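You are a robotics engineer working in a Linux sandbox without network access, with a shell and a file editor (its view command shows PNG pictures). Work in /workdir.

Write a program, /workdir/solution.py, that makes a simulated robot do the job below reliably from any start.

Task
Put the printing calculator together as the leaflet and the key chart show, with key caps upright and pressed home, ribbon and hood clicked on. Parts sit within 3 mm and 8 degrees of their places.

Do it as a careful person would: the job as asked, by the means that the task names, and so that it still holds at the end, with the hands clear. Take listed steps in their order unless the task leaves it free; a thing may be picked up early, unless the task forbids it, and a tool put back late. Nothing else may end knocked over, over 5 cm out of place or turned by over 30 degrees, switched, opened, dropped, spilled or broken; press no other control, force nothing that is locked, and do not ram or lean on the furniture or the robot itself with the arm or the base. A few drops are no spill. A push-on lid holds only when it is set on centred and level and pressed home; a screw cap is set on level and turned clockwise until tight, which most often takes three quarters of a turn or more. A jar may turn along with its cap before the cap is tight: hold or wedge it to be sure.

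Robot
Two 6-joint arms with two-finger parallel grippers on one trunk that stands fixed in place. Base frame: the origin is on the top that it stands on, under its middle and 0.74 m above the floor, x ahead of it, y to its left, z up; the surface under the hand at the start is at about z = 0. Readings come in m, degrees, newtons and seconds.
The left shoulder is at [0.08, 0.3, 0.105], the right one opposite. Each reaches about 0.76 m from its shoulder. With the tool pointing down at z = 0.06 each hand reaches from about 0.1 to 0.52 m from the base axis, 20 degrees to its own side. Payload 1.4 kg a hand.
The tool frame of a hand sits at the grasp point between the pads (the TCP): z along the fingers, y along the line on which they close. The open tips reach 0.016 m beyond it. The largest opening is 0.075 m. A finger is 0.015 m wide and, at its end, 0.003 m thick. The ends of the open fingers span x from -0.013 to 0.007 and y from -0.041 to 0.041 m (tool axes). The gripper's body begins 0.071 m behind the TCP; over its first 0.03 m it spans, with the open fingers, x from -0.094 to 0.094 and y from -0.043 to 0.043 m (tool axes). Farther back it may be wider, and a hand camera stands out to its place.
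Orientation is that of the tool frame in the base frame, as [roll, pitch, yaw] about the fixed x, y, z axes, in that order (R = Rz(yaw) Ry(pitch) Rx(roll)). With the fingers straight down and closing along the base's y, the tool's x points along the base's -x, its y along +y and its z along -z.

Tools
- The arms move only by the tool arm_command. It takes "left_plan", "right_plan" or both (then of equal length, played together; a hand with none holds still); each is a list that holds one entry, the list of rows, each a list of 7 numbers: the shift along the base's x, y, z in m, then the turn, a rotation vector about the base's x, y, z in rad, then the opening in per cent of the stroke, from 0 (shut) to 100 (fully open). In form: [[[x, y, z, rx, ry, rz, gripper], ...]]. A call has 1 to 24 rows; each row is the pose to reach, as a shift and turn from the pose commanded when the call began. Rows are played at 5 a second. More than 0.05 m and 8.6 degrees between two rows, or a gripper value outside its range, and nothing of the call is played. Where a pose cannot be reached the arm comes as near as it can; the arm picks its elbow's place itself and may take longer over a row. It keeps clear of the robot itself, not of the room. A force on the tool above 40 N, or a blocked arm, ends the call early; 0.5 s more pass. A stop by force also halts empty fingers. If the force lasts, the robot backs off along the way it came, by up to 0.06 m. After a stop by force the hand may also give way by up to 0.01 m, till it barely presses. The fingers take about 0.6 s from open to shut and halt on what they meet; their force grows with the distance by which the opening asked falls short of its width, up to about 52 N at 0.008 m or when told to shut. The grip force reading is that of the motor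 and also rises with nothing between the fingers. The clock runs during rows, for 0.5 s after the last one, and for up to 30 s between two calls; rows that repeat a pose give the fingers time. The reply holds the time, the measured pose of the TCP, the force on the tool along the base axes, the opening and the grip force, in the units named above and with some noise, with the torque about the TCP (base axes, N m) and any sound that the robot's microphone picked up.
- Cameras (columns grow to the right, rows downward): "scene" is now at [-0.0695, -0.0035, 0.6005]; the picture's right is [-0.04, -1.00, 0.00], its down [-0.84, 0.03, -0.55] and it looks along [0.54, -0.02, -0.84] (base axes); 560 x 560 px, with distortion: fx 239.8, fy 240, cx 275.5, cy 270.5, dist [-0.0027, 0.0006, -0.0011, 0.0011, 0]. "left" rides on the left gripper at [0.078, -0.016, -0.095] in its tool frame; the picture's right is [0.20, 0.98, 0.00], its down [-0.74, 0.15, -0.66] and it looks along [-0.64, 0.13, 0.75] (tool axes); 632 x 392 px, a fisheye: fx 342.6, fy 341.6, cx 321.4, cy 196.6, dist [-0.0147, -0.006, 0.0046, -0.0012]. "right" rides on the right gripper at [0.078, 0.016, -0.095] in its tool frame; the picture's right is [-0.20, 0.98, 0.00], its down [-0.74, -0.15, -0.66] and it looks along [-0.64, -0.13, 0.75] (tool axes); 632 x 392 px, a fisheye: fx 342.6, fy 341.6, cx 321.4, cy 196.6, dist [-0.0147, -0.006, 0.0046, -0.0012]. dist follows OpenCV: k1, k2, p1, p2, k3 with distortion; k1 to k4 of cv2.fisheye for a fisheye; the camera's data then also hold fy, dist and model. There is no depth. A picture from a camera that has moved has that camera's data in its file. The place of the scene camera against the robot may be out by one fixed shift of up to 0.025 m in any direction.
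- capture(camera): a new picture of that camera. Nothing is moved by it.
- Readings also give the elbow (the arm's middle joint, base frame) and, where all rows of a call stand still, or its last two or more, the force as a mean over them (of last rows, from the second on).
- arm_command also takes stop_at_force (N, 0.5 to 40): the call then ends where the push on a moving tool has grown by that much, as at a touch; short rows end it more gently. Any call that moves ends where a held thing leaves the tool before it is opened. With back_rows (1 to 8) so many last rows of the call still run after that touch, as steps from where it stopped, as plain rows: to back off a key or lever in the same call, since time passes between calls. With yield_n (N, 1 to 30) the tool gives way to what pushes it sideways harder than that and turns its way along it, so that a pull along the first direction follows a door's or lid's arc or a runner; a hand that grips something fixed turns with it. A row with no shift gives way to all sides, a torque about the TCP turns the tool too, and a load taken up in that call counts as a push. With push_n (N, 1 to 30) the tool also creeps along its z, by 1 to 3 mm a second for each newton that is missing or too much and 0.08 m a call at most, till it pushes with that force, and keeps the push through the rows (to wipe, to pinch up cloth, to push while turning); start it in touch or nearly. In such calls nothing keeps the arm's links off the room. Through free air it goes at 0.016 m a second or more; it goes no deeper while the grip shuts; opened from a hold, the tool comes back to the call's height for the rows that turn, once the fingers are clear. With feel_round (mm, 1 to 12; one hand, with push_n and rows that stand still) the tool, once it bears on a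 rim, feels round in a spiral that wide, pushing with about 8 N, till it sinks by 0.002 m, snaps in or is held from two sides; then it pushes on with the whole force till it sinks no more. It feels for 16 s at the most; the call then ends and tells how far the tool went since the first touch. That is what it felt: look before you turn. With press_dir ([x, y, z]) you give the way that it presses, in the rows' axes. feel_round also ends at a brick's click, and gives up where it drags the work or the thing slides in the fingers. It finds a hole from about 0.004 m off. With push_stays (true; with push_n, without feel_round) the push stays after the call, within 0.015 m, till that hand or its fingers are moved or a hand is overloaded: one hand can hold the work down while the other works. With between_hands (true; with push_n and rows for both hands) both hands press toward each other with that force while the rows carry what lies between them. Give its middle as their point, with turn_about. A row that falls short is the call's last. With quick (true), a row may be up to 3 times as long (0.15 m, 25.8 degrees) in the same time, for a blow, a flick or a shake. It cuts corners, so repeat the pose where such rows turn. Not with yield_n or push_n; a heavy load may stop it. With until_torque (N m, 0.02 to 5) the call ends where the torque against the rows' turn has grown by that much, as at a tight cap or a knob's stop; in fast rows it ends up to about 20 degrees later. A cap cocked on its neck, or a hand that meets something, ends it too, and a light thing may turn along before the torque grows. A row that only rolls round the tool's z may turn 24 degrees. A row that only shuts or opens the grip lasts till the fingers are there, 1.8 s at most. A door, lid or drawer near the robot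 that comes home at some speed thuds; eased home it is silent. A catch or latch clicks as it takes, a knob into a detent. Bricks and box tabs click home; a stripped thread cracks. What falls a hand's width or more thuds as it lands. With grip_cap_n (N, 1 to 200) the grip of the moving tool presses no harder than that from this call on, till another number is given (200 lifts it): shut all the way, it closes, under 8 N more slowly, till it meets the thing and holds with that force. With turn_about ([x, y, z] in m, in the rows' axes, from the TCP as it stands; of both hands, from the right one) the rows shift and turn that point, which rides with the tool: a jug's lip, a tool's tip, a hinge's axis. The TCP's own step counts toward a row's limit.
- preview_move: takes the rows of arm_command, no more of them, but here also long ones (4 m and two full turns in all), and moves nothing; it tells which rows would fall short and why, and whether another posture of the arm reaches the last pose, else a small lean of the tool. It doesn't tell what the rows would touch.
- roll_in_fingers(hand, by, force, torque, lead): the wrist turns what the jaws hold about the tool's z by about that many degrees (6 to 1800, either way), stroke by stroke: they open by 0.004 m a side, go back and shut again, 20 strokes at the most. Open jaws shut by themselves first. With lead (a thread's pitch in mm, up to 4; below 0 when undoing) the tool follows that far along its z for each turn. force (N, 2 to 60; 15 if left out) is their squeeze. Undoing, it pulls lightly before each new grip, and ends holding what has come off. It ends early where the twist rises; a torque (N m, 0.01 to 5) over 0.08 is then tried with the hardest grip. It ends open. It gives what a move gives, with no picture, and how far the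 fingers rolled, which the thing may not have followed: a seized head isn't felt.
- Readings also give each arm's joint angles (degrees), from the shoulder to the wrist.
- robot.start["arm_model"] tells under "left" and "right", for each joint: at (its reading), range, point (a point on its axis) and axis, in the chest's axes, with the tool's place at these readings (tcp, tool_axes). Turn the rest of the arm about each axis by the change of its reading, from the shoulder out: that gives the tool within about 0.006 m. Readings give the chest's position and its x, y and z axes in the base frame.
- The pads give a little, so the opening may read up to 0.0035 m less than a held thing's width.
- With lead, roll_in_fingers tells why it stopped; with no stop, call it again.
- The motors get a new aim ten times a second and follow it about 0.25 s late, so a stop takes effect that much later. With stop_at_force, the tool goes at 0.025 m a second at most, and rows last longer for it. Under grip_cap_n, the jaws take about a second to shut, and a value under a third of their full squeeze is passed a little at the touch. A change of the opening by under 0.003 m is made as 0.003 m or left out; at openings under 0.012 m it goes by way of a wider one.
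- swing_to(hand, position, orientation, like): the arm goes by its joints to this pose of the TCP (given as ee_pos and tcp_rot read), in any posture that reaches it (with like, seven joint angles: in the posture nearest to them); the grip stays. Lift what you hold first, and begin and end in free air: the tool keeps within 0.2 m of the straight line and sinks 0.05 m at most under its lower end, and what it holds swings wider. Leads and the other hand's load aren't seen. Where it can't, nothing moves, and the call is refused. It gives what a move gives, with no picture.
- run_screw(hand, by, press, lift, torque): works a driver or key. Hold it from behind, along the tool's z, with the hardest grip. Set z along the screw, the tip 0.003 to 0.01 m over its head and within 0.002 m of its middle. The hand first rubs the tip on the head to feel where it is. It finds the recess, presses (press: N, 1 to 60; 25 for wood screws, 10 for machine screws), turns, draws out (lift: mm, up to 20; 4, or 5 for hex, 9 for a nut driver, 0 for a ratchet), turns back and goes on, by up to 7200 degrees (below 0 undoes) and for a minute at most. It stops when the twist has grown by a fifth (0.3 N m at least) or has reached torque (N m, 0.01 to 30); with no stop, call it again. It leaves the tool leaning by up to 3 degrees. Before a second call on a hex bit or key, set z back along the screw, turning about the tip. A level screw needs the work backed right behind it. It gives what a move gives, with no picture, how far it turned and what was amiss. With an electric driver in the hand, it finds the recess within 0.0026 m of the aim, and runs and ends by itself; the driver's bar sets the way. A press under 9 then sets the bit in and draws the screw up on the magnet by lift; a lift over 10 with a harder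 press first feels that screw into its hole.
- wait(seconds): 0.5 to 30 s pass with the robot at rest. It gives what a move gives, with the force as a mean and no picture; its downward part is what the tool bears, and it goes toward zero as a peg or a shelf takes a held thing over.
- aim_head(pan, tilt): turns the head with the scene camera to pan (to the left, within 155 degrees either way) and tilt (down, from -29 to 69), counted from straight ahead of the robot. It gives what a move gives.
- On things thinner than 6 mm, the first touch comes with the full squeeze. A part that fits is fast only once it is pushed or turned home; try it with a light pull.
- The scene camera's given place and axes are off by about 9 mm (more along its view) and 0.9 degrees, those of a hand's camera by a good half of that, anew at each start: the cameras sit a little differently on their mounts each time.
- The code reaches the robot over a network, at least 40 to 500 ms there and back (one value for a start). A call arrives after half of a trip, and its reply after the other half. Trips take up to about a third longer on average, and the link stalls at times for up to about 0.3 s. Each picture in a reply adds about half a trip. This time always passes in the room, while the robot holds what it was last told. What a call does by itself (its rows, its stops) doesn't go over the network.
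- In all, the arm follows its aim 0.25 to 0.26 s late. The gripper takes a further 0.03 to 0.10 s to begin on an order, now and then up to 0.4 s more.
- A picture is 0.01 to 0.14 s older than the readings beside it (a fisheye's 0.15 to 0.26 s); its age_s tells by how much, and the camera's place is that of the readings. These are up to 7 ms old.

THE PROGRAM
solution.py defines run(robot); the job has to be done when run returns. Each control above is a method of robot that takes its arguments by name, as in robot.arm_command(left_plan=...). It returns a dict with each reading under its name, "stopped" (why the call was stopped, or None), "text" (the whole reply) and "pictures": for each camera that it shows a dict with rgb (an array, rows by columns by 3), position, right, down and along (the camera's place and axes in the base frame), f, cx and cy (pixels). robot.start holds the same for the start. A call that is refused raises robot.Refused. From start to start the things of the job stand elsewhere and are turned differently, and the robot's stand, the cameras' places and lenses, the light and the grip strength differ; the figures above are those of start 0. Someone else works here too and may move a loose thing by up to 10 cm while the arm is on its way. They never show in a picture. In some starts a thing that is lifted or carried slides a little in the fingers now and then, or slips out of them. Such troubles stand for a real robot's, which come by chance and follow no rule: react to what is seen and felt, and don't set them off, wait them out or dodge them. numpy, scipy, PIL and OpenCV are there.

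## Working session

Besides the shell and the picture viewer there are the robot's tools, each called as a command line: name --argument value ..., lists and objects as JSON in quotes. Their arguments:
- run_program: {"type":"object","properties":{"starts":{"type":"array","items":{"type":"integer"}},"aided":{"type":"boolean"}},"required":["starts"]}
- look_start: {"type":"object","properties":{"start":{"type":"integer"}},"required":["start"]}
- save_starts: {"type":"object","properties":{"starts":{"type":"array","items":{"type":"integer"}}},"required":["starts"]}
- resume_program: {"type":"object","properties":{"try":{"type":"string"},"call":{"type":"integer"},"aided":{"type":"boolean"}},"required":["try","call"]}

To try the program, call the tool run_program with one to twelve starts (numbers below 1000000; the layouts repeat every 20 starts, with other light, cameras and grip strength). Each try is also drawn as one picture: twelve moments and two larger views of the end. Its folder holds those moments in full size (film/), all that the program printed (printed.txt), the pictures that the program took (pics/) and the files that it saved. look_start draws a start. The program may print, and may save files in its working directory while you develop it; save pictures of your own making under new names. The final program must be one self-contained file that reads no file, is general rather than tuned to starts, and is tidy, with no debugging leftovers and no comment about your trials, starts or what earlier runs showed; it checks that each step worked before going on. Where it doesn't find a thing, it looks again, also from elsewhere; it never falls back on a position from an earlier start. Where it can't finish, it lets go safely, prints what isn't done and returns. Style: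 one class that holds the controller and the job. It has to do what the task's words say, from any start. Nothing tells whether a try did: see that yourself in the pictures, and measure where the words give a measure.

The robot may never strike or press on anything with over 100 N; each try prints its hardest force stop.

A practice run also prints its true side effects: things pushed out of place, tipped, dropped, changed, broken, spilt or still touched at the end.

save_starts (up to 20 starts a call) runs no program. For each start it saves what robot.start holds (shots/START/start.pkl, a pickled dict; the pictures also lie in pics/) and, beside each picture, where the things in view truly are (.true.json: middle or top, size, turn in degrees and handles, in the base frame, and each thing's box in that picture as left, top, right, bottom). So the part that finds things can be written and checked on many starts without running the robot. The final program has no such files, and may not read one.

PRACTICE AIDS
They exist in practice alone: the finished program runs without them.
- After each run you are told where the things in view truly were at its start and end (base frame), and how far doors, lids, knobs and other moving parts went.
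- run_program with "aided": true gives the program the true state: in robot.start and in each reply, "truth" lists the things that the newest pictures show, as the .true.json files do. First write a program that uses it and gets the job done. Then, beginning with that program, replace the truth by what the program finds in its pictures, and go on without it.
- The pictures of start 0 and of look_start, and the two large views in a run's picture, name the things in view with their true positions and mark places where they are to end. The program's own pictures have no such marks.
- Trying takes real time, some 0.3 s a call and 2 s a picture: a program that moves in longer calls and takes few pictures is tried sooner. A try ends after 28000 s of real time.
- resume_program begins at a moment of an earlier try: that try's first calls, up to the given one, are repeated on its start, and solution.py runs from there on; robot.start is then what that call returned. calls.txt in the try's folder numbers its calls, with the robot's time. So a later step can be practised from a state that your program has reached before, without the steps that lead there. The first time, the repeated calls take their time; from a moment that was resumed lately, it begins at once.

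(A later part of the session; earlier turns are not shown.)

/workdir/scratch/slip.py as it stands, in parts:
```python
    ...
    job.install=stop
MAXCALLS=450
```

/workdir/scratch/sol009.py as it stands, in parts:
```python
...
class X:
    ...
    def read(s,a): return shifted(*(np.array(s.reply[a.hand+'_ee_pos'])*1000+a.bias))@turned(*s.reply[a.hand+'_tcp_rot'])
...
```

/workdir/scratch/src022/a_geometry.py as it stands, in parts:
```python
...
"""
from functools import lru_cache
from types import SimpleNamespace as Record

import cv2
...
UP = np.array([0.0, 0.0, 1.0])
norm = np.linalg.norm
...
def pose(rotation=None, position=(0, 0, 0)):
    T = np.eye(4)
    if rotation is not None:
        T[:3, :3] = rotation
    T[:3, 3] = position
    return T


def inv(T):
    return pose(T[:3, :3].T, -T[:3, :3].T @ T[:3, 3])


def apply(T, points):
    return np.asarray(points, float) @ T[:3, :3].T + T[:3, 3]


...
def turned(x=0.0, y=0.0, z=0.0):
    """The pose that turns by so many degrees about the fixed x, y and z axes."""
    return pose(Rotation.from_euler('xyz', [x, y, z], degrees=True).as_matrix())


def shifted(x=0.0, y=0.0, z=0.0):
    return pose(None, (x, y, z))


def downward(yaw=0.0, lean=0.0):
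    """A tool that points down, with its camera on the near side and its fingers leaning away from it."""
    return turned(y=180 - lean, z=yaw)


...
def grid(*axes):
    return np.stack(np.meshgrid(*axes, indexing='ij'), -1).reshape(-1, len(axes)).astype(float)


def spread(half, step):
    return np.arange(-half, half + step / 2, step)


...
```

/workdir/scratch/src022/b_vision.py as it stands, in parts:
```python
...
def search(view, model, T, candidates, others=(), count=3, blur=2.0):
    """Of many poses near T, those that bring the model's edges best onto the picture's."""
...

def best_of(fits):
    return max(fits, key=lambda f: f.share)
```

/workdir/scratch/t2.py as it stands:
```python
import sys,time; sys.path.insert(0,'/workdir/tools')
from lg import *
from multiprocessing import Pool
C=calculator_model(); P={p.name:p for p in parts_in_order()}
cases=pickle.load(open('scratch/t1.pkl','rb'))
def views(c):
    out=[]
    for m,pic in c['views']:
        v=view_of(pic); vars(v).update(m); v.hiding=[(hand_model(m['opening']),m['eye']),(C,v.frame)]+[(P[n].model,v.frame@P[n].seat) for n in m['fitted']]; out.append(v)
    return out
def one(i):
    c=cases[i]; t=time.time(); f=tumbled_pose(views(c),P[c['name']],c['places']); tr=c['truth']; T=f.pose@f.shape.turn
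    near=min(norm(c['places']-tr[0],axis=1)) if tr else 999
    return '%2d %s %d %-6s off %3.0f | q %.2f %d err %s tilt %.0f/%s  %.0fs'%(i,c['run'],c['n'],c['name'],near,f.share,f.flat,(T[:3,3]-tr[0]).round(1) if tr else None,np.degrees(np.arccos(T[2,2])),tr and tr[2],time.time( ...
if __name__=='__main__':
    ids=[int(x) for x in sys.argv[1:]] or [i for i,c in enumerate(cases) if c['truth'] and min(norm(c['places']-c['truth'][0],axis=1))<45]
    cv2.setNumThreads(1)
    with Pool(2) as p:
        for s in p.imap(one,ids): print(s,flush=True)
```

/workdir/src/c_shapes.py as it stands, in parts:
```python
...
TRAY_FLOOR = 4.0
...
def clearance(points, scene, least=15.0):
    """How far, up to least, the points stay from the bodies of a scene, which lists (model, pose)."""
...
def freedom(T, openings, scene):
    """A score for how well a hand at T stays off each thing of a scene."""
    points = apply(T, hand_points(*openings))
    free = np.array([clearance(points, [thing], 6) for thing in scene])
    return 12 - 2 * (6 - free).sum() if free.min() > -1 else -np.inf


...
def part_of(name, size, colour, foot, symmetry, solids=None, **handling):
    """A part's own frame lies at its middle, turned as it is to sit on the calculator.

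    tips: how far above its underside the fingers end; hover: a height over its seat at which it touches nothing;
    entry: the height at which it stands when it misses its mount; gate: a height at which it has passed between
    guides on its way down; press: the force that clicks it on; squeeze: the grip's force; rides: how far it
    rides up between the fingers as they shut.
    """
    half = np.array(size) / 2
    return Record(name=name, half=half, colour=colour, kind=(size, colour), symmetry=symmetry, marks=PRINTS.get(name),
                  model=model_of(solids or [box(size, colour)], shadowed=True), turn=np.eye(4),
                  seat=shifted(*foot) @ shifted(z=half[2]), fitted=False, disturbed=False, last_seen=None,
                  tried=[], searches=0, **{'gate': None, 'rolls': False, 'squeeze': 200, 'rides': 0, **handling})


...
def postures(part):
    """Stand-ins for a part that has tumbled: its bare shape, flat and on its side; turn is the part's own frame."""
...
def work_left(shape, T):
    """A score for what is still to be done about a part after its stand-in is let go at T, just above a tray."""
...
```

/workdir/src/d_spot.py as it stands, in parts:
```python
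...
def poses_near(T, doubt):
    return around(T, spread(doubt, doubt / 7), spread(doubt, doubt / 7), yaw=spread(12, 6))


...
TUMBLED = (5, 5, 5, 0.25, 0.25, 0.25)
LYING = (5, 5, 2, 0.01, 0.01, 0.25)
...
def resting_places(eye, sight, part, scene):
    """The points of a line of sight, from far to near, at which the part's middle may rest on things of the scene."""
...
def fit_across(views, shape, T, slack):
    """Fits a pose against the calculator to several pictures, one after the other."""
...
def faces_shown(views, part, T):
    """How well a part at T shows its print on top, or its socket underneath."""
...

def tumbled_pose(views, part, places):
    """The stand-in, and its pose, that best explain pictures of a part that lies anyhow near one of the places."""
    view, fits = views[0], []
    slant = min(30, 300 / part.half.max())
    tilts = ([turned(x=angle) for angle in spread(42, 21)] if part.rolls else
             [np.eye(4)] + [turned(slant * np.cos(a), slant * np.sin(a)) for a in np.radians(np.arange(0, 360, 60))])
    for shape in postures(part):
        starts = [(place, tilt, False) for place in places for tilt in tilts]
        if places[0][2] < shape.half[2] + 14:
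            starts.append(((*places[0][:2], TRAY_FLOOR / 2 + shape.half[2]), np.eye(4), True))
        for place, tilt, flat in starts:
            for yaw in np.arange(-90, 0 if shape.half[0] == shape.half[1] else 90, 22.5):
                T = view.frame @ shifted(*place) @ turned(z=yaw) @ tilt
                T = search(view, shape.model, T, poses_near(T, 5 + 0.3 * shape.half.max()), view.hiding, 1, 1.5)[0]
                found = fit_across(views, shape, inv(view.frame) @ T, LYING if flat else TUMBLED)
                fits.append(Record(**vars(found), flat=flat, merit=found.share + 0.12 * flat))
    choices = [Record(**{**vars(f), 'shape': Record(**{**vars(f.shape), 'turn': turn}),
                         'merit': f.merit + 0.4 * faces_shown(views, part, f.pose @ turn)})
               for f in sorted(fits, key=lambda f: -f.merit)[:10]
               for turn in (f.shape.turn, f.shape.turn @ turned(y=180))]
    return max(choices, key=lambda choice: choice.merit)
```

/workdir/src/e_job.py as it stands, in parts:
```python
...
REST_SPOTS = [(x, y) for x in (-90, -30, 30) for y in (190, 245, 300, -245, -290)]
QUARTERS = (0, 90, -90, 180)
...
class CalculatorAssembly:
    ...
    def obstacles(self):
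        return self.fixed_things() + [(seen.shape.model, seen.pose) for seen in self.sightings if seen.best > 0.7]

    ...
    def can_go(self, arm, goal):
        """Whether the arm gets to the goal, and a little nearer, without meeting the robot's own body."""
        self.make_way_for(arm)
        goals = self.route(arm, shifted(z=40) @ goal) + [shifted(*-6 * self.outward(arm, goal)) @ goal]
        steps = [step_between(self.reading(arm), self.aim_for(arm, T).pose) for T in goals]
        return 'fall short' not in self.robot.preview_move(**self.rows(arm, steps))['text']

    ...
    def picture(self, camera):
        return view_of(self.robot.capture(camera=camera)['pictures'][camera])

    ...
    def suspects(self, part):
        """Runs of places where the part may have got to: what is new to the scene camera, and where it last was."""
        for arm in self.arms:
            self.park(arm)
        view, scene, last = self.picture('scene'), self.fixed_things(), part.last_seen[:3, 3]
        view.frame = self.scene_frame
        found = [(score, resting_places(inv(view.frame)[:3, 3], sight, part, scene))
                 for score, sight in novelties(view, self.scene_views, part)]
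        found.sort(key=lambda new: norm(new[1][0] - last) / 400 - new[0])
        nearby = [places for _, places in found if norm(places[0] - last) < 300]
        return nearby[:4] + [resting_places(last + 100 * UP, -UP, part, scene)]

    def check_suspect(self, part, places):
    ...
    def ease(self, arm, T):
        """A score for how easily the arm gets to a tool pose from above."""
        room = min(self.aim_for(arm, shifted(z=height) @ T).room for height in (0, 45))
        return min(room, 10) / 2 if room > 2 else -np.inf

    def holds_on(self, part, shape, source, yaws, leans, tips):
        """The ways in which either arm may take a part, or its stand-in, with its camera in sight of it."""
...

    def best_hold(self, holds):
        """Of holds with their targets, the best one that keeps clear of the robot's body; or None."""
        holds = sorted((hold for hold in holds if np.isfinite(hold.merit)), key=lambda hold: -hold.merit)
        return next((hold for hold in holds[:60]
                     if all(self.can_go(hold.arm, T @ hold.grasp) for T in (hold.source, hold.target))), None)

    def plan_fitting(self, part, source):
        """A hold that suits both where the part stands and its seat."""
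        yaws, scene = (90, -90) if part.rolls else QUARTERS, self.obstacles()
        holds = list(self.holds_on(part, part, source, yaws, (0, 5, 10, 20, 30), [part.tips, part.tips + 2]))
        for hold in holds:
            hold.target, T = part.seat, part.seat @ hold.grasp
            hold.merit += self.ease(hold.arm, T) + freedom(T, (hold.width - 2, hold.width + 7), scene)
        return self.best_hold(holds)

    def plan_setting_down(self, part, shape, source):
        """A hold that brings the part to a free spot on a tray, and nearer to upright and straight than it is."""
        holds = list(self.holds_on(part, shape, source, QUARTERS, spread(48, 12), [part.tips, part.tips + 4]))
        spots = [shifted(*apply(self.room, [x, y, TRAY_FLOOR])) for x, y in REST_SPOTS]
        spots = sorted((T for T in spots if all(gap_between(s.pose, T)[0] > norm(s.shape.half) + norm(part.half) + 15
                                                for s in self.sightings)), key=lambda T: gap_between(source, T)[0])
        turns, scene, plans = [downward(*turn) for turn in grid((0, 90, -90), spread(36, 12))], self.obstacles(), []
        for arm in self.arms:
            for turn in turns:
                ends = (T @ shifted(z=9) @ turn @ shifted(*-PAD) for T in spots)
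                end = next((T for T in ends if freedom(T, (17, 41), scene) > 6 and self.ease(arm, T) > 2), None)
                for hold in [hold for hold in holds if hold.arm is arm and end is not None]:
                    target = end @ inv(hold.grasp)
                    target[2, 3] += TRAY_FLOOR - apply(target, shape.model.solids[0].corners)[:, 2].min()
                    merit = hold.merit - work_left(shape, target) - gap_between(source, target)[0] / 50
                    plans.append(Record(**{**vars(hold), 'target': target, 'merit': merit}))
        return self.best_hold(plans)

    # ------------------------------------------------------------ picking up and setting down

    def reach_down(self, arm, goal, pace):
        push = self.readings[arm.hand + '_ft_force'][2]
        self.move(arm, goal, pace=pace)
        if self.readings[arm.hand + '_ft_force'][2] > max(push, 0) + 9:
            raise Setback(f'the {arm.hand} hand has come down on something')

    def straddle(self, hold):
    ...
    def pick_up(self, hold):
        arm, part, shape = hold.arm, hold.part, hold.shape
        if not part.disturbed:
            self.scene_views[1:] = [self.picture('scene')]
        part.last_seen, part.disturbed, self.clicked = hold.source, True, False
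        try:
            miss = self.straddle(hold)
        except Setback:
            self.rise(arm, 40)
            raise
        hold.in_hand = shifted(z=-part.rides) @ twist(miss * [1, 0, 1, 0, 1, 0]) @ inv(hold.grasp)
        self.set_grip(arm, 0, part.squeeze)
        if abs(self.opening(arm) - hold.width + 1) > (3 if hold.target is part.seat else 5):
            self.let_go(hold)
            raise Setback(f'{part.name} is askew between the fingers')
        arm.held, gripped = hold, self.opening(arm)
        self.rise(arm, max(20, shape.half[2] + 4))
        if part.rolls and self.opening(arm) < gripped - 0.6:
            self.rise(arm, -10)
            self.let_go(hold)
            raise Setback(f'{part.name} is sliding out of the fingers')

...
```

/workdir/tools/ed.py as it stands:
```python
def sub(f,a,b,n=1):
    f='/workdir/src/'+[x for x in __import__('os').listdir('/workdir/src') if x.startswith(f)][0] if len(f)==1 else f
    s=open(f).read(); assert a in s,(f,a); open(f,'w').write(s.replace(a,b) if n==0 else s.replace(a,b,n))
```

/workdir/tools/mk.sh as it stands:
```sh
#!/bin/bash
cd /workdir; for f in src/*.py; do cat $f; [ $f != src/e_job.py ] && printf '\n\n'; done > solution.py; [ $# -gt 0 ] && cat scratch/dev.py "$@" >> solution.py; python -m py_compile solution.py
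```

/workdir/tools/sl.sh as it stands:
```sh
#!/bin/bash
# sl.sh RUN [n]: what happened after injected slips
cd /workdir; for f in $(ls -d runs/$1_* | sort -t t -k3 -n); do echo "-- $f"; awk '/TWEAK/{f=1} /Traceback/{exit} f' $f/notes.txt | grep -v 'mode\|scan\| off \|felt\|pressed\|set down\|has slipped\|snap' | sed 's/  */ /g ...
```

```bash
cd /workdir && cp -r src scratch/src025 && python - <<'E'
import sys; sys.path.insert(0,'tools')
from ed import sub
s=open('src/e_job.py').read()
a=s.index('    def best_hold(self'); b=s.index('    # ------------------------------------------------------------ picking up')
new='''    def best_hold(self, holds):
        """Of holds with their targets, the first one that keeps clear of the robot's body; or None."""
        return next((hold for hold in islice(holds, 60)
                     if all(self.can_go(hold.arm, T @ hold.grasp) for T in (hold.source, hold.target))), None)

    def plan_fitting(self, part, source):
        """A hold that suits both where the part stands and its seat."""
        yaws, scene = (90, -90) if part.rolls else QUARTERS, self.obstacles()
        holds = list(self.holds_on(part, part, source, yaws, (0, 5, 10, 20, 30), [part.tips, part.tips + 2]))
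        for hold in holds:
            hold.target, T = part.seat, part.seat @ hold.grasp
            hold.merit += self.ease(hold.arm, T) + freedom(T, (hold.width - 2, hold.width + 7), scene)
        return self.best_hold(by_merit(holds))

    def find_room(self, hold):
        """Moves the hold's target to a spot on a tray that has room for the part and the hand, if there is one."""
        part, scene = hold.part, self.obstacles()
        others = np.vstack([apply(T, model.points) for model, T in scene])
        spots = sorted(REST_SPOTS, key=lambda spot: norm(apply(self.room, [*spot, 0]) - hold.source[:3, 3]))
        for spot in part.home + spots if part.half.max() > 26 else spots + part.home:
            target = shifted(*apply(self.room, [*spot, TRAY_FLOOR])) @ hold.target
            if (clearance(others, [(hold.shape.model, target)]) > 12 and self.ease(hold.arm, target @ hold.grasp) > 2
                    and freedom(target @ hold.grasp, (hold.width, hold.width + 24), scene) > 6):
                hold.target = target
                return True
        return False

    def plan_setting_down(self, part, shape, source):
        """A hold that brings the part to a free spot on a tray, and nearer to upright and straight than it is."""
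        plans = []
        for hold in self.holds_on(part, shape, source, QUARTERS, spread(48, 12), [part.tips, part.tips + 4]):
            for turn in grid((0, 90, -90), spread(36, 12)):
                target = pose((downward(*turn) @ inv(hold.grasp))[:3, :3])
                target[2, 3] = -apply(target, shape.model.solids[0].corners)[:, 2].min()
                plans.append(Record(**{**vars(hold), 'target': target, 'merit': hold.merit - work_left(shape, target)}))
        return self.best_hold(filter(self.find_room, by_merit(plans)[:500]))

'''
open('src/e_job.py','w').write(s[:a]+new+s[b:])
sub('a','from functools import lru_cache\n','from functools import lru_cache\nfrom itertools import islice\n')
sub('b','''def best_of(fits):
    return max(fits, key=lambda f: f.share)
''','''def best_of(fits):
    return max(fits, key=lambda f: f.share)


def by_merit(choices):
    return sorted((choice for choice in choices if np.isfinite(choice.merit)), key=lambda choice: -choice.merit)
''')
sub('c',"""                  tried=[], searches=0, **{'gate': None, 'rolls': False, 'squeeze': 200, 'rides': 0, **handling})""",
"""                  home=[], tried=[], searches=0,
                  **{'gate': None, 'rolls': False, 'squeeze': 200, 'rides': 0, **handling})""")
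sub('e',"""            self.scene_views[1:] = [self.picture('scene')]
""","""            self.scene_views[1:] = [self.picture('scene')]
            part.home = [(inv(self.room) @ hold.source)[:2, 3]]
""")
sub('e',"""        found.sort(key=lambda new: norm(new[1][0] - last) / 400 - new[0])
        nearby = [places for _, places in found if norm(places[0] - last) < 300]
        return nearby[:4] + [resting_places(last + 100 * UP, -UP, part, scene)]
""","""        found.append((0.1, resting_places(last + 100 * UP, -UP, part, scene)))
        found.sort(key=lambda new: norm(new[1][0][:2] - last[:2]) / 400 - new[0])
        return [places for _, places in found if norm(places[0][:2] - last[:2]) < (350 if part.rolls else 220)][:5]
""")
s=open('src/d_spot.py').read()
a=s.index('def tumbled_pose')
new='''def settle(views, shape, T, flat):
    """Fits a stand-in that lies near T, flat on the ground or else anyhow."""
    view, T = views[0], views[0].frame @ T
    T = search(view, shape.model, T, poses_near(T, 5 + 0.3 * shape.half.max()), view.hiding, 1, 1.5)[0]
    found = fit_across(views, shape, inv(view.frame) @ T, LYING if flat else TUMBLED)
    return Record(**vars(found), flat=flat, merit=found.share + 0.12 * flat)


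def tumbled_pose(views, part, places):
    """The stand-in, and its pose, that best explain pictures of a part that lies anyhow near one of the places."""
    slant, fits = min(30, 300 / part.half.max()), []
    tilts = [turned(x=angle) for angle in spread(42 * (part.half[1] > 20), 21)]
    if not part.rolls:
        tilts += [turned(slant * np.cos(a), slant * np.sin(a)) for a in np.radians(np.arange(0, 360, 60))]
    for shape in postures(part):
        starts = [(place, tilt, False) for place in places for tilt in tilts]
        if places[0][2] < shape.half[2] + 14:
            starts.append(((*places[0][:2], TRAY_FLOOR / 2 + shape.half[2]), np.eye(4), True))
        fits += [settle(views, shape, shifted(*place) @ turned(z=yaw) @ tilt, flat) for place, tilt, flat in starts
                 for yaw in np.arange(-90, 0 if shape.half[0] == shape.half[1] else 90, 22.5)]
    for order in (views[::-1], views):
        fits += [settle(order, f.shape, shifted(z=z) @ f.pose, f.flat)
                 for f in by_merit(fits)[:8] for z in spread(0.6 * part.half.min() * (not f.flat), 0.6 * part.half.min())]
    choices = [Record(**{**vars(f), 'shape': Record(**{**vars(f.shape), 'turn': turn}),
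                         'merit': f.merit + 0.4 * faces_shown(views, part, f.pose @ turn)})
               for f in by_merit(fits)[:20] for turn in (f.shape.turn, f.shape.turn @ turned(y=180))]
    return by_merit(choices)[0]
'''
open('src/d_spot.py','w').write(s[:a]+new)
E
tools/mk.sh scratch/e7.py; time OMP_NUM_THREADS=1 timeout 570 python scratch/t2.py
```

```text
 0 024_start0 96 roll   off   7 | q 0.81 1 err [-1.  -0.6  0.5] tilt 1/103  16s
 1 024_start0 119 roll   off  11 | q 0.69 1 err [-0.7 -1.6 -0.1] tilt 0/60  6s
 2 024_start1 103 roll   off   8 | q 0.83 0 err [ 1.1 -0.6 -0.3] tilt 29/30  11s
 3 024_start1 129 roll   off  16 | q 0.84 0 err [ 1.3 -3.5  0.8] tilt 17/15  7s
 4 024_start2 99 roll   off  19 | q 0.85 0 err [ 0.7  1.  -0.2] tilt 48/47  6s
 5 024_start2 107 roll   off   6 | q 0.82 0 err [ 0.4  1.1 -0.1] tilt 48/47  11s
 6 024_start2 132 roll   off   9 | q 0.82 1 err [3.6 1.3 1.7] tilt 0/15  7s
 8 024_start3 110 roll   off   9 | q 0.89 0 err [ 2.2 -0.9  1.2] tilt 25/29  7s
 9 024_start3 134 roll   off   6 | q 0.77 1 err [ 4.6 -1.5  2.1] tilt 1/30  6s
11 024_start3 152 roll   off   5 | q 0.76 1 err [ 4.9 -1.6  1.8] tilt 1/30  6s
12 024_start5 96 roll   off   8 | q 0.87 0 err [ 1.3 -1.2  1.8] tilt 29/0  7s
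13 024_start5 118 roll   off   7 | q 0.76 1 err [ 1.3 -2.   0.2] tilt 0/0  6s
14 025_start0 55 ribbon off   9 | q 0.72 0 err [-0.8  0.3 -0.3] tilt 167/157  36s
15 025_start0 78 ribbon off  15 | q 0.68 0 err [ 3.1 -2.   2.3] tilt 92/90  27s
19 025_start0 102 ribbon off   8 | q 0.69 1 err [ 3.1 -2.7  2.9] tilt 92/90  19s
20 025_start2 53 ribbon off  20 | q 0.45 1 err [-22.1  27.4  -1.8] tilt 0/0  28s
21 025_start2 59 ribbon off  21 | q 0.68 0 err [-0.1 -2.  -0.2] tilt 6/0  28s
23 025_start3 54 ribbon off  18 | q 0.90 0 err [ 0.  -0.3  0.3] tilt 11/16  28s
24 025_start3 83 ribbon off   4 | q 0.77 1 err [ 3.3 -2.8  1.1] tilt 1/0  27s
25 025_start3 126 hood   off  16 | q 0.92 0 err [-0.4  0.8 -0.4] tilt 0/0  35s
26 025_start3 132 hood   off  16 | q 0.89 0 err [0.8 1.6 0.4] tilt 1/0  33s
27 025_start6 52 ribbon off  10 | q 0.72 1 err [-1.2 -1.9  0.1] tilt 90/90  27s
28 025_start6 70 ribbon off  10 | q 0.75 1 err [-1.4 -1.4  0.6] tilt 89/90  27s
29 025_start6 86 ribbon off  10 | q 0.75 1 err [-1.2 -1.5  0.1] tilt 89/90  29s
30 025_start6 102 ribbon off  10 | q 0.74 1 err [-1.2 -1.7 -0. ] tilt 89/90  28s
31 025_start6 126 ribbon off   6 | q 0.74 1 err [-2.8 -2.4  0.2] tilt 1/0  30s
32 025_start6 167 hood   off  18 | q 0.69 0 err [-0.2  0.4  0.3] tilt 36/35  76s
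34 025_start7 54 ribbon off  12 | q 0.60 0 err [-0.1  0.4  1. ] tilt 19/23  28s
35 025_start7 61 ribbon off  10 | q 0.75 0 err [0.2 0.4 0.5] tilt 16/23  29s
36 025_start7 84 ribbon off   5 | q 0.78 1 err [-0.7 -1.3 -0.9] tilt 1/0  29s
37 025_start7 133 hood   off  15 | q 0.93 0 err [-0.3  0.3 -0.3] tilt 1/0  39s
39 025_start7 146 hood   off  29 | q 0.98 0 err [-0.  -0.2 -1. ] tilt 0/0  26s
40 025_start8 54 ribbon off  12 | q 0.88 0 err [0.4 0.  0.1] tilt 2/0  29s
41 025_start8 77 ribbon off  10 | q 0.81 1 err [ 2.7 -3.4  1.5] tilt 1/0  29s
42 025_start8 120 hood   off  20 | q 0.99 0 err [ 3.2 -0.6  1.3] tilt 4/4  39s
43 025_start8 126 hood   off  45 | q 0.94 0 err [ 0.5 -0.  -0.4] tilt 5/4  60s
real	7m40.571s
user	13m49.957s
sys	0m45.652s
```

```bash
cd /workdir && tools/mk.sh scratch/e7.py scratch/slip.py && awk 'length>120{print FILENAME": "FNR}' src/*.py
```

```text
src/d_spot.py: 230
```

run_program --starts '[0,2,3,6,7,8]' --aided true

```text
start 0: the program ran to its end; ended at 725 s after 289 calls; force stops 0; side effects: none; picture: runs/026_start0/film.png
truly, at the start (base frame, m): paper roll middle [0.34, -0.185, 0.028], turned -90.0 degrees; zero key cap middle [0.226, 0.244, 0.011], turned -98.0 degrees; one key cap middle [0.344, 0.244, 0.011], turned -91.0 degrees; two key cap middle [0.255, -0.17, 0.011], turned 6.0 degrees; three key cap middle [0.404, 0.184, 0.011], turned -94.0 degrees; four key cap middle [0.284, 0.244, 0.011], turned -177.0 degrees; five key cap middle [0.404, 0.304, 0.011], turned -97.0 degrees; six key cap middle [0.255, -0.29, 0.011], turned -90.0 degrees; seven key cap middle [0.344, 0.184, 0.011], turned 7.0 degrees; eight key cap middle [0.255, -0.23, 0.011], turned -93.0 degrees; nine key cap middle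 [0.344, 0.304, 0.011], turned -176.0 degrees; total key cap middle [0.284, 0.184, 0.011], turned -96.0 degrees; plus key cap middle [0.404, 0.244, 0.011], turned -89.0 degrees; minus key cap middle [0.284, 0.304, 0.011], turned 8.0 degrees; ribbon cassette middle [0.34, -0.285, 0.012], turned -90.0 degrees; printer hood middle [0.423, -0.23, 0.016], turned -90.0 degrees
truly, at the end (base frame, m): paper roll middle [0.34, -0.185, 0.028], turned -90.0 degrees; zero key cap middle [0.226, 0.244, 0.011], turned -98.0 degrees; one key cap middle [0.344, 0.244, 0.011], turned -91.0 degrees; two key cap middle [0.255, -0.17, 0.011], turned 6.0 degrees; three key cap middle [0.404, 0.184, 0.011], turned -94.0 degrees; four key cap middle [0.284, 0.244, 0.011], turned -177.0 degrees; five key cap middle [0.404, 0.304, 0.011], turned -97.0 degrees; six key cap middle [0.255, -0.29, 0.011], turned -90.0 degrees; seven key cap middle [0.344, 0.184, 0.011], turned 7.0 degrees; eight key cap middle [0.255, -0.23, 0.011], turned -93.0 degrees; nine key cap middle [0.344, 0.304, 0.011], turned -176.0 degrees; total key cap middle [0.284, 0.184, 0.011], turned -96.0 degrees; plus key cap middle [0.404, 0.244, 0.011], turned -89.0 degrees; minus key cap middle [0.284, 0.304, 0.011], turned 8.0 degrees; ribbon cassette middle [0.385, 0.0, 0.058], turned -90.0 degrees; printer hood middle [0.389, 0.0, 0.062], turned -90.0 degrees
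setback: ribbon has slipped out of the fingers
setback: hood has slipped out of the fingers
FAILED KeyboardInterrupt()
calls 289 pictures 64 cpu 403 clock 725.1

start 2: the program ran to its end; ended at 392 s after 137 calls; force stops 0; side effects: none; picture: runs/026_start2/film.png
truly, at the start (base frame, m): paper roll middle [0.29, -0.185, 0.028], turned -90.0 degrees; zero key cap middle [0.178, 0.229, 0.011], turned -100.0 degrees; one key cap middle [0.296, 0.225, 0.011], turned -93.0 degrees; two key cap middle [0.205, -0.17, 0.011], turned 6.0 degrees; three key cap middle [0.354, 0.163, 0.011], turned -96.0 degrees; four key cap middle [0.236, 0.227, 0.011], turned -179.0 degrees; five key cap middle [0.357, 0.283, 0.011], turned -99.0 degrees; six key cap middle [0.205, -0.29, 0.011], turned -90.0 degrees; seven key cap middle [0.294, 0.165, 0.011], turned 5.0 degrees; eight key cap middle [0.205, -0.23, 0.011], turned -93.0 degrees; nine key cap middle [0.297, 0.285, 0.011], turned -178.0 degrees; total key cap middle [0.234, 0.167, 0.011], turned -98.0 degrees; plus key cap middle [0.355, 0.223, 0.011], turned -91.0 degrees; minus key cap middle [0.237, 0.287, 0.011], turned 6.0 degrees; ribbon cassette middle [0.29, -0.285, 0.012], turned -90.0 degrees; printer hood middle [0.373, -0.23, 0.016], turned -90.0 degrees
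truly, at the end (base frame, m): paper roll middle [0.29, -0.185, 0.028], turned -90.0 degrees; zero key cap middle [0.178, 0.229, 0.011], turned -100.0 degrees; one key cap middle [0.296, 0.225, 0.011], turned -93.0 degrees; two key cap middle [0.205, -0.17, 0.011], turned 6.0 degrees; three key cap middle [0.354, 0.163, 0.011], turned -96.0 degrees; four key cap middle [0.236, 0.227, 0.011], turned -179.0 degrees; five key cap middle [0.357, 0.283, 0.011], turned -99.0 degrees; six key cap middle [0.205, -0.29, 0.011], turned -90.0 degrees; seven key cap middle [0.294, 0.165, 0.011], turned 5.0 degrees; eight key cap middle [0.205, -0.23, 0.011], turned -93.0 degrees; nine key cap middle [0.297, 0.285, 0.011], turned -178.0 degrees; total key cap middle [0.234, 0.167, 0.011], turned -98.0 degrees; plus key cap middle [0.355, 0.223, 0.011], turned -91.0 degrees; minus key cap middle [0.237, 0.287, 0.011], turned 6.0 degrees; ribbon cassette middle [0.324, -0.17, 0.012], turned -88.0 degrees; printer hood middle [0.375, -0.23, 0.016], turned -92.0 degrees
setback: ribbon has slipped out of the fingers
setback: ribbon is not to be found within reach
FAILED KeyboardInterrupt()
calls 137 pictures 38 cpu 216 clock 385.6

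start 3: the program ran to its end; ended at 595 s after 234 calls; force stops 0; side effects: none; picture: runs/026_start3/film.png
truly, at the start (base frame, m): paper roll middle [0.34, -0.085, 0.028], turned -90.0 degrees; zero key cap middle [0.224, 0.333, 0.011], turned -98.0 degrees; one key cap middle [0.342, 0.334, 0.011], turned -91.0 degrees; two key cap middle [0.255, -0.07, 0.011], turned 6.0 degrees; three key cap middle [0.402, 0.274, 0.011], turned -94.0 degrees; four key cap middle [0.282, 0.333, 0.011], turned -177.0 degrees; five key cap middle [0.401, 0.394, 0.011], turned -97.0 degrees; six key cap middle [0.255, -0.19, 0.011], turned -90.0 degrees; seven key cap middle [0.342, 0.274, 0.011], turned 7.0 degrees; eight key cap middle [0.255, -0.13, 0.011], turned -93.0 degrees; nine key cap middle [0.341, 0.394, 0.011], turned -176.0 degrees; total key cap middle [0.282, 0.273, 0.011], turned -96.0 degrees; plus key cap middle [0.402, 0.334, 0.011], turned -89.0 degrees; minus key cap middle [0.281, 0.393, 0.011], turned 8.0 degrees; ribbon cassette middle [0.34, -0.185, 0.012], turned -90.0 degrees; printer hood middle [0.423, -0.13, 0.016], turned -90.0 degrees
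truly, at the end (base frame, m): paper roll middle [0.34, -0.085, 0.028], turned -90.0 degrees; zero key cap middle [0.224, 0.333, 0.011], turned -98.0 degrees; one key cap middle [0.342, 0.334, 0.011], turned -91.0 degrees; two key cap middle [0.255, -0.07, 0.011], turned 6.0 degrees; three key cap middle [0.402, 0.274, 0.011], turned -94.0 degrees; four key cap middle [0.282, 0.333, 0.011], turned -177.0 degrees; five key cap middle [0.401, 0.394, 0.011], turned -97.0 degrees; six key cap middle [0.255, -0.19, 0.011], turned -90.0 degrees; seven key cap middle [0.342, 0.274, 0.011], turned 7.0 degrees; eight key cap middle [0.255, -0.13, 0.011], turned -93.0 degrees; nine key cap middle [0.341, 0.394, 0.011], turned -176.0 degrees; total key cap middle [0.282, 0.273, 0.011], turned -96.0 degrees; plus key cap middle [0.402, 0.334, 0.011], turned -89.0 degrees; minus key cap middle [0.281, 0.393, 0.011], turned 8.0 degrees; printer hood middle [0.389, 0.1, 0.063], turned -90.0 degrees; key tray middle [0.322, 0.334, 0.006], turned -90.0 degrees
setback: ribbon has slipped out of the fingers
setback: hood has slipped out of the fingers
setback: hood is not to be found within reach
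FAILED KeyboardInterrupt()
calls 234 pictures 61 cpu 306 clock 595.2

start 6: the program ran to its end; ended at 461 s after 153 calls; force stops 0; side effects: none; picture: runs/026_start6/film.png
truly, at the start (base frame, m): paper roll middle [0.34, -0.135, 0.028], turned -90.0 degrees; zero key cap middle [0.23, 0.314, 0.011], turned -98.0 degrees; one key cap middle [0.348, 0.315, 0.011], turned -91.0 degrees; two key cap middle [0.255, -0.12, 0.011], turned 6.0 degrees; three key cap middle [0.408, 0.255, 0.011], turned -94.0 degrees; four key cap middle [0.288, 0.314, 0.011], turned -177.0 degrees; five key cap middle [0.408, 0.375, 0.011], turned -97.0 degrees; six key cap middle [0.255, -0.24, 0.011], turned -90.0 degrees; seven key cap middle [0.348, 0.255, 0.011], turned 7.0 degrees; eight key cap middle [0.255, -0.18, 0.011], turned -93.0 degrees; nine key cap middle [0.348, 0.375, 0.011], turned -176.0 degrees; total key cap middle [0.288, 0.254, 0.011], turned -96.0 degrees; plus key cap middle [0.408, 0.315, 0.011], turned -89.0 degrees; minus key cap middle [0.288, 0.374, 0.011], turned 8.0 degrees; ribbon cassette middle [0.34, -0.235, 0.012], turned -90.0 degrees; printer hood middle [0.423, -0.18, 0.016], turned -90.0 degrees
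truly, at the end (base frame, m): paper roll middle [0.34, -0.135, 0.028], turned -90.0 degrees; zero key cap middle [0.23, 0.314, 0.011], turned -98.0 degrees; one key cap middle [0.348, 0.315, 0.011], turned -91.0 degrees; two key cap middle [0.255, -0.12, 0.011], turned 6.0 degrees; three key cap middle [0.408, 0.255, 0.011], turned -94.0 degrees; four key cap middle [0.288, 0.314, 0.011], turned -177.0 degrees; five key cap middle [0.408, 0.375, 0.011], turned -97.0 degrees; six key cap middle [0.255, -0.24, 0.011], turned -90.0 degrees; seven key cap middle [0.348, 0.255, 0.011], turned 7.0 degrees; eight key cap middle [0.255, -0.18, 0.011], turned -93.0 degrees; nine key cap middle [0.348, 0.375, 0.011], turned -176.0 degrees; total key cap middle [0.288, 0.254, 0.011], turned -96.0 degrees; plus key cap middle [0.408, 0.315, 0.011], turned -89.0 degrees; minus key cap middle [0.288, 0.374, 0.011], turned 8.0 degrees; ribbon cassette middle [0.383, -0.108, 0.015], turned -114.0 degrees; printer hood middle [0.423, -0.18, 0.016], turned -90.0 degrees
setback: ribbon has slipped out of the fingers
setback: ribbon is not to be found within reach
FAILED KeyboardInterrupt()
calls 153 pictures 42 cpu 238 clock 460.5

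start 7: the program ran to its end; ended at 580 s after 230 calls; force stops 0; side effects: none; picture: runs/026_start7/film.png
truly, at the start (base frame, m): paper roll middle [0.29, -0.185, 0.028], turned -90.0 degrees; zero key cap middle [0.178, 0.256, 0.011], turned -102.0 degrees; one key cap middle [0.296, 0.248, 0.011], turned -95.0 degrees; two key cap middle [0.205, -0.17, 0.011], turned 6.0 degrees; three key cap middle [0.351, 0.184, 0.011], turned -98.0 degrees; four key cap middle [0.236, 0.252, 0.011], turned 179.0 degrees; five key cap middle [0.36, 0.303, 0.011], turned -101.0 degrees; six key cap middle [0.205, -0.29, 0.011], turned -90.0 degrees; seven key cap middle [0.292, 0.188, 0.011], turned 3.0 degrees; eight key cap middle [0.205, -0.23, 0.011], turned -93.0 degrees; nine key cap middle [0.3, 0.308, 0.011], turned 180.0 degrees; total key cap middle [0.232, 0.192, 0.011], turned -100.0 degrees; plus key cap middle [0.356, 0.243, 0.011], turned -93.0 degrees; minus key cap middle [0.24, 0.312, 0.011], turned 4.0 degrees; ribbon cassette middle [0.29, -0.285, 0.012], turned -90.0 degrees; printer hood middle [0.373, -0.23, 0.016], turned -90.0 degrees
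truly, at the end (base frame, m): paper roll middle [0.29, -0.185, 0.028], turned -90.0 degrees; zero key cap middle [0.178, 0.256, 0.011], turned -102.0 degrees; one key cap middle [0.296, 0.248, 0.011], turned -95.0 degrees; two key cap middle [0.205, -0.17, 0.011], turned 6.0 degrees; three key cap middle [0.351, 0.184, 0.011], turned -98.0 degrees; four key cap middle [0.236, 0.252, 0.011], turned 179.0 degrees; five key cap middle [0.36, 0.303, 0.011], turned -101.0 degrees; six key cap middle [0.205, -0.29, 0.011], turned -90.0 degrees; seven key cap middle [0.292, 0.188, 0.011], turned 3.0 degrees; eight key cap middle [0.205, -0.23, 0.011], turned -93.0 degrees; nine key cap middle [0.3, 0.308, 0.011], turned 180.0 degrees; total key cap middle [0.232, 0.192, 0.011], turned -100.0 degrees; plus key cap middle [0.356, 0.243, 0.011], turned -93.0 degrees; minus key cap middle [0.24, 0.312, 0.011], turned 4.0 degrees; printer hood middle [0.339, 0.0, 0.063], turned -90.0 degrees; key tray middle [0.276, 0.249, 0.006], turned -94.0 degrees
setback: ribbon has slipped out of the fingers
setback: hood has slipped out of the fingers
setback: hood is not to be found within reach
FAILED KeyboardInterrupt()
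calls 230 pictures 60 cpu 297 clock 580.0

start 8: the program ran to its end; ended at 496 s after 174 calls; force stops 0; side effects: none; picture: runs/026_start8/film.png
truly, at the start (base frame, m): paper roll middle [0.34, -0.135, 0.028], turned -90.0 degrees; zero key cap middle [0.242, 0.28, 0.011], turned -98.0 degrees; one key cap middle [0.36, 0.28, 0.011], turned -91.0 degrees; two key cap middle [0.255, -0.12, 0.011], turned 6.0 degrees; three key cap middle [0.42, 0.22, 0.011], turned -94.0 degrees; four key cap middle [0.3, 0.28, 0.011], turned -177.0 degrees; five key cap middle [0.42, 0.34, 0.011], turned -97.0 degrees; six key cap middle [0.255, -0.24, 0.011], turned -90.0 degrees; seven key cap middle [0.36, 0.22, 0.011], turned 7.0 degrees; eight key cap middle [0.255, -0.18, 0.011], turned -93.0 degrees; nine key cap middle [0.36, 0.34, 0.011], turned -176.0 degrees; total key cap middle [0.3, 0.22, 0.011], turned -96.0 degrees; plus key cap middle [0.42, 0.28, 0.011], turned -89.0 degrees; minus key cap middle [0.3, 0.34, 0.011], turned 8.0 degrees; ribbon cassette middle [0.34, -0.235, 0.012], turned -90.0 degrees; printer hood middle [0.423, -0.18, 0.016], turned -90.0 degrees
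truly, at the end (base frame, m): paper roll middle [0.34, -0.135, 0.028], turned -90.0 degrees; zero key cap middle [0.242, 0.28, 0.011], turned -98.0 degrees; one key cap middle [0.36, 0.28, 0.011], turned -91.0 degrees; two key cap middle [0.255, -0.12, 0.011], turned 6.0 degrees; three key cap middle [0.42, 0.22, 0.011], turned -94.0 degrees; four key cap middle [0.3, 0.28, 0.011], turned -177.0 degrees; five key cap middle [0.42, 0.34, 0.011], turned -97.0 degrees; six key cap middle [0.255, -0.24, 0.011], turned -90.0 degrees; seven key cap middle [0.36, 0.22, 0.011], turned 7.0 degrees; eight key cap middle [0.255, -0.18, 0.011], turned -93.0 degrees; nine key cap middle [0.36, 0.34, 0.011], turned -176.0 degrees; total key cap middle [0.3, 0.22, 0.011], turned -96.0 degrees; plus key cap middle [0.42, 0.28, 0.011], turned -89.0 degrees; minus key cap middle [0.3, 0.34, 0.011], turned 8.0 degrees; ribbon cassette middle [0.385, 0.05, 0.058], turned -91.0 degrees; printer hood middle [0.389, 0.05, 0.062], turned -90.0 degrees
setback: ribbon has slipped out of the fingers
setback: hood has slipped out of the fingers
FAILED KeyboardInterrupt()
calls 174 pictures 45 cpu 239 clock 495.6
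```

```bash
cd /workdir; tools/sl.sh 026 26
```

```text
-- runs/026_start0
44 TWEAK slip ribbon creep 0.61
48 suspects [([-7, 1, 58], [-22, 0, 77], 3), ([33, 1, 64], [33, 1, 78], 3)]
57 tumbled 0.70 0.96 0 [-0.33 4.48 61.7 ] [179.87 -14.82 179.83]
60 == move ribbon r-0/48 -24 [-0.33 4.48 61.7 ] [179.87 -14.82 179.83] tool -0/33 -> -90/-36 at [-11.2 -288.77 15.5 ] left 42
67 picked q 0.43 0.43 [-0.64 -0.52 0.1 ] 54.9
74 suspects [([-17, -290, 8], [-26, -284, 20], 3), ([-11, -289, 8], [-11, -289, 20], 2), ([-33, -477, 8], [-41, -469, 20], 3), ([-207, -369, 8], [-211
80 tumbled 0.71 0.94 1 [-8.51 -285.36 17.04] [-7.9 88.7 -98.58]
82 == move ribbon r-0/-36 19 [-8.51 -285.36 17.04] [-7.9 88.7 -98.58] tool -91/-35 -> -0/36 at [-11.2 -288.77 14.28] left 3
90 picked q 0.99 0.99 [-1.97 0.27 -0.39] 55.2
97 suspects [([-10, -292, 8], [-19, -286, 20], 3), ([-11, -289, 8], [-11, -289, 20], 2), ([-34, -471, 8], [-41, -463, 20], 3), ([-204, -370, 8], [-209
103 tumbled 0.79 1.14 1 [-10.6 -286.33 13.48] [179.89 -1.18 -179.09]
105 == move ribbon r-0/36 -24 [-10.6 -286.33 13.48] [179.89 -1.18 -179.09] tool 1/35 -> -90/-36 at [-11.2 -288.77 16.53] left 46
114 picked q 0.66 0.66 [-0.85 -0.8 -0.48] 54.9
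121 suspects [([-17, -293, 8], [-26, -287, 20], 3), ([-11, -289, 8], [-11, -289, 20], 2), ([-207, -369, 8], [-211, -363, 20], 3)]
127 tumbled 0.71 0.95 1 [-8.42 -288.43 17.1 ] [-2.92 88.27 -93.22]
129 == move ribbon r-0/-24 19 [-8.42 -288.43 17.1 ] [-2.92 88.27 -93.22] tool -90/-22 -> -0/36 at [-11.2 -288.77 15.72] left 5
139 picked q 0.97 0.97 [-0.89 -1.57 -0.2 ] 55.2
146 suspects [([-14, -294, 8], [-22, -288, 20], 3), ([-11, -289, 8], [-11, -289, 20], 2), ([-207, -369, 8], [-211, -363, 20], 3)]
152 tumbled 0.78 1.14 1 [-12.39 -287.56 14.59] [-179.82 -0.68 -179.93]
154 == move ribbon r-0/24 -27 [-12.39 -287.56 14.59] [-179.82 -0.68 -179.93] tool 0/23 -> -90/-36 at [-11.2 -288.77 17. ] left 50
161 picked q 0.42 0.42 [0.79 -0.41 -0.63] 55.2
168 suspects [([-17, -299, 8], [-26, -293, 20], 3), ([-11, -289, 8], [-11, -289, 20], 2), ([-33, -474, 8], [-41, -466, 20], 3), ([-204, -370, 8], [-20
174 tumbled 0.66 0.88 1 [-7.46 -293.64 17.36] [-148.13 -89.31 58.42]
176 == move ribbon r-0/12 10 [-7.46 -293.64 17.36] [-148.13 -89.31 58.42] tool -90/13 -> -0/-24 at [-30. -290. 17.03] left 11
188 picked q 0.71 0.71 [-0.92 0.41 0.87] 55.5
195 suspects [([-25, -292, 8], [-33, -286, 20], 3), ([-30, -290, 8], [-30, -290, 20], 2), ([-30, -478, 8], [-37, -470, 20], 3), ([-207, -369, 8], [-21
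-- runs/026_start2
43 TWEAK slip ribbon carry 0.48
47 suspects [([20, -150, 8], [12, -147, 19], 3), ([20, -111, 8], [20, -111, 20], 2)]
53 tumbled 0.52 0.67 0 [-6.1 -132.4 35.9] [-160.21 83.01 110. ]
59 tumbled 0.52 0.66 0 [-10.71 -126.88 24.65] [1.48 85.63 -88.4 ]
68 == plan ribbon None [24.16 -169.72 11.45] [0. 0. 1.72]
68 == move ribbon None [24.16 -169.72 11.45] [0. 0. 1.72] None
137 !! approach ribbon is not to be found within reach
-- runs/026_start3
44 TWEAK slip ribbon creep 0.34
48 suspects [([10, 7, 58], [-5, 3, 76], 3), ([37, -2, 64], [37, -2, 78], 3)]
54 tumbled 0.86 1.09 0 [14.59 1.52 61.06] [-2.56 -89.36 0.32]
57 == move ribbon r-0/36 8 [14.59 1.52 61.06] [-2.56 -89.36 0.32] tool -2/35 -> -0/-12 at [-11.78 -289.07 16.65] left 7
68 picked q 0.63 0.63 [0.02 -0.95 1.03] 55.3
75 suspects [([-10, -288, 8], [-19, -284, 21], 3), ([-12, -289, 8], [-12, -289, 20], 2)]
81 tumbled 0.69 1.08 1 [-4.45 -287.03 14.41] [0.15 0.29 1.61]
83 == plan ribbon r-0/30 32 [-3.04 -287.98 13.45] [0. 0. 1.63]
90 picked q 0.58 0.81 [1.34 -0.45 -0.6 ] 55.0
101 sits ribbon True
103 == plan hood r90/30 35 [77.4 -233.74 17.92] [0. 0. 0.49]
111 picked q 0.69 0.96 [-0.11 0.57 0.31] 51.3
114 TWEAK slip hood creep 0.98
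118 suspects [([37, -3, 78], [18, -7, 100], 4), ([38, 1, 79], [38, 1, 101], 3)]
124 tumbled 0.88 1.13 0 [37.95 0.78 63.7 ] [-0.32 -0.44 -0.46]
130 tumbled 0.88 1.13 0 [39.47 0.66 64.18] [-0.08 0.21 -0.53]
234 !! approach hood is not to be found within reach
-- runs/026_start6
42 TWEAK slip ribbon carry 0.47
46 suspects [([43, -148, 8], [33, -146, 20], 3), ([17, -110, 8], [17, -110, 20], 2)]
52 tumbled 0.61 0.87 1 [32.5 -159.83 15.56] [-7.71 88.76 -32.1 ]
58 tumbled 0.55 0.65 0 [-14.26 -111.9 16.07] [-0.06 79.48 -89.99]
153 !! approach ribbon is not to be found within reach
-- runs/026_start7
44 TWEAK slip ribbon creep 0.2
48 suspects [([13, 5, 58], [5, 5, 69], 3), ([31, 4, 64], [31, 4, 76], 2)]
54 tumbled 0.65 0.91 0 [21.59 8.21 62.57] [0.42 -4.16 -12.68]
57 == move ribbon r-0/0 22 [21.59 8.21 62.57] [0.42 -4.16 -12.68] tool -13/4 -> -0/0 at [-14.06 -290.01 11.3 ] left 0
70 picked q 0.51 0.51 [0.11 -2.38 -0.26] 55.4
77 suspects [([-7, -301, 8], [-15, -294, 20], 3), ([-14, -290, 8], [-14, -290, 20], 2), ([-19, -483, 8], [-26, -474, 20], 3), ([-219, -335, 8], [-222,
83 tumbled 0.82 1.22 1 [-9.77 -289.64 11.17] [0.44 1.44 0.44]
85 == plan ribbon r-0/20 41 [-9.11 -290.49 10.67] [0. 0. 0.4]
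92 picked q 0.44 0.76 [-0.34 -1.37 -0.22] 55.0
105 sits ribbon True
107 == plan hood r90/10 38 [71.48 -233.31 13.53] [0. 0. 0.21]
115 picked q 0.91 0.90 [-0.88 -0.68 0.28] 51.2
118 TWEAK slip hood creep 0.84
122 suspects [([37, -2, 78], [19, -2, 99], 4), ([40, 2, 79], [40, 2, 101], 3)]
128 tumbled 0.90 1.16 0 [39.19 -0.32 62.76] [-0.01 -0.27 -0.34]
134 tumbled 0.93 1.18 0 [40.31 0.57 63.71] [0.7 0.11 0.3 ]
230 !! approach hood is not to be found within reach
-- runs/026_start8
44 TWEAK slip ribbon creep 0.89
48 suspects [([13, 2, 58], [-3, -0, 78], 3), ([36, 2, 64], [36, 2, 78], 3)]
54 tumbled 0.67 0.80 0 [10.63 7.91 42.83] [-0.68 21.48 -0.45]
60 tumbled 0.74 1.02 0 [26.44 4.82 60.14] [-0.74 -21.3 2.87]
63 == move ribbon r-0/0 24 [26.44 4.82 60.14] [-0.74 -21.3 2.87] tool 3/21 -> -0/0 at [-10.5 -289.24 11.3 ] left 0
72 picked q 0.47 0.47 [0.11 -1.47 0.2 ] 55.4
79 suspects [([-14, -289, 8], [-23, -284, 20], 3), ([-11, -289, 8], [-11, -289, 20], 2), ([-47, -504, 8], [-54, -495, 20], 3)]
85 tumbled 0.73 1.11 1 [-10.64 -287.97 14.26] [-0.04 0.54 2.07]
87 == plan ribbon r-0/30 40 [-9.93 -287.87 14.3 ] [0. 0. 2.22]
94 picked q 0.74 0.81 [1.77 -0.36 0.46] 54.9
107 sits ribbon True
109 == plan hood r90/20 36 [74.27 -233.43 16.88] [0. 0. -0.12]
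119 picked q 0.77 0.94 [-1.95 -1.29 0.21] 51.5
120 TWEAK slip hood carry 0.37
124 suspects [([84, -149, 12], [64, -146, 35], 4), ([59, -115, 14], [59, -115, 86], 7)]
130 tumbled 0.98 1.25 0 [67.07 -170.24 20.7 ] [3.26 -0.98 -0.07]
132 == move hood r90/0 24 [67.07 -170.24 20.7 ] [3.26 -0.98 -0.07] tool 90/3 -> 90/0 at [77.38 -233.04 15.8 ] left 0
141 picked q 0.91 0.91 [0.85 -1.14 -0.24] 51.2
148 suspects [([77, -233, 14], [77, -233, 36], 3)]
154 tumbled 0.84 1.25 1 [77.16 -229.94 18.4 ] [-0.32 -0.39 0.6 ]
156 == plan hood r90/30 35 [78.1 -230.56 18.66] [0. 0. 0.68]
163 picked q 0.74 0.95 [-1.21 0.85 0.59] 51.5
174 sits hood True
```

```bash
cd /workdir && python - <<'E'
import sys; sys.path.insert(0,'tools')
from ed import sub
sub('e',"""        except Setback:
            if not self.clicked:
                raise
""","""        except Setback:
            dropped_on = hold.arm.held is None and norm((part.last_seen - part.seat)[:2, 3]) < 8
            if not (self.clicked or dropped_on):
                raise
""")
sub('d',"""    for order in (views[::-1], views):
        fits += [settle(order, f.shape, shifted(z=z) @ f.pose, f.flat)
                 for f in by_merit(fits)[:8] for z in spread(0.6 * part.half.min() * (not f.flat), 0.6 * part.half.min())]
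""","""    for order in (views[::-1], views):
        fits += [settle(order, f.shape, shifted(z=share * part.half.min()) @ f.pose, f.flat)
                 for f in by_merit(fits)[:8] for share in ((0,) if f.flat else (-0.6, 0, 0.6))]
""")
s=open('scratch/slip.py').read().split('\n'); s[0]="SLIPS=['7','9','-']; STOP='4'; SALT=2; WHERE=['carry','carry','carry','creep']"; open('scratch/slip.py','w').write('\n'.join(s).replace('MAXCALLS=450','MAXCALLS=520'))
E
tools/mk.sh scratch/e7.py scratch/slip.py && awk 'length>120{print FILENAME": "FNR}' src/*.py
```

```text
(no output)
```

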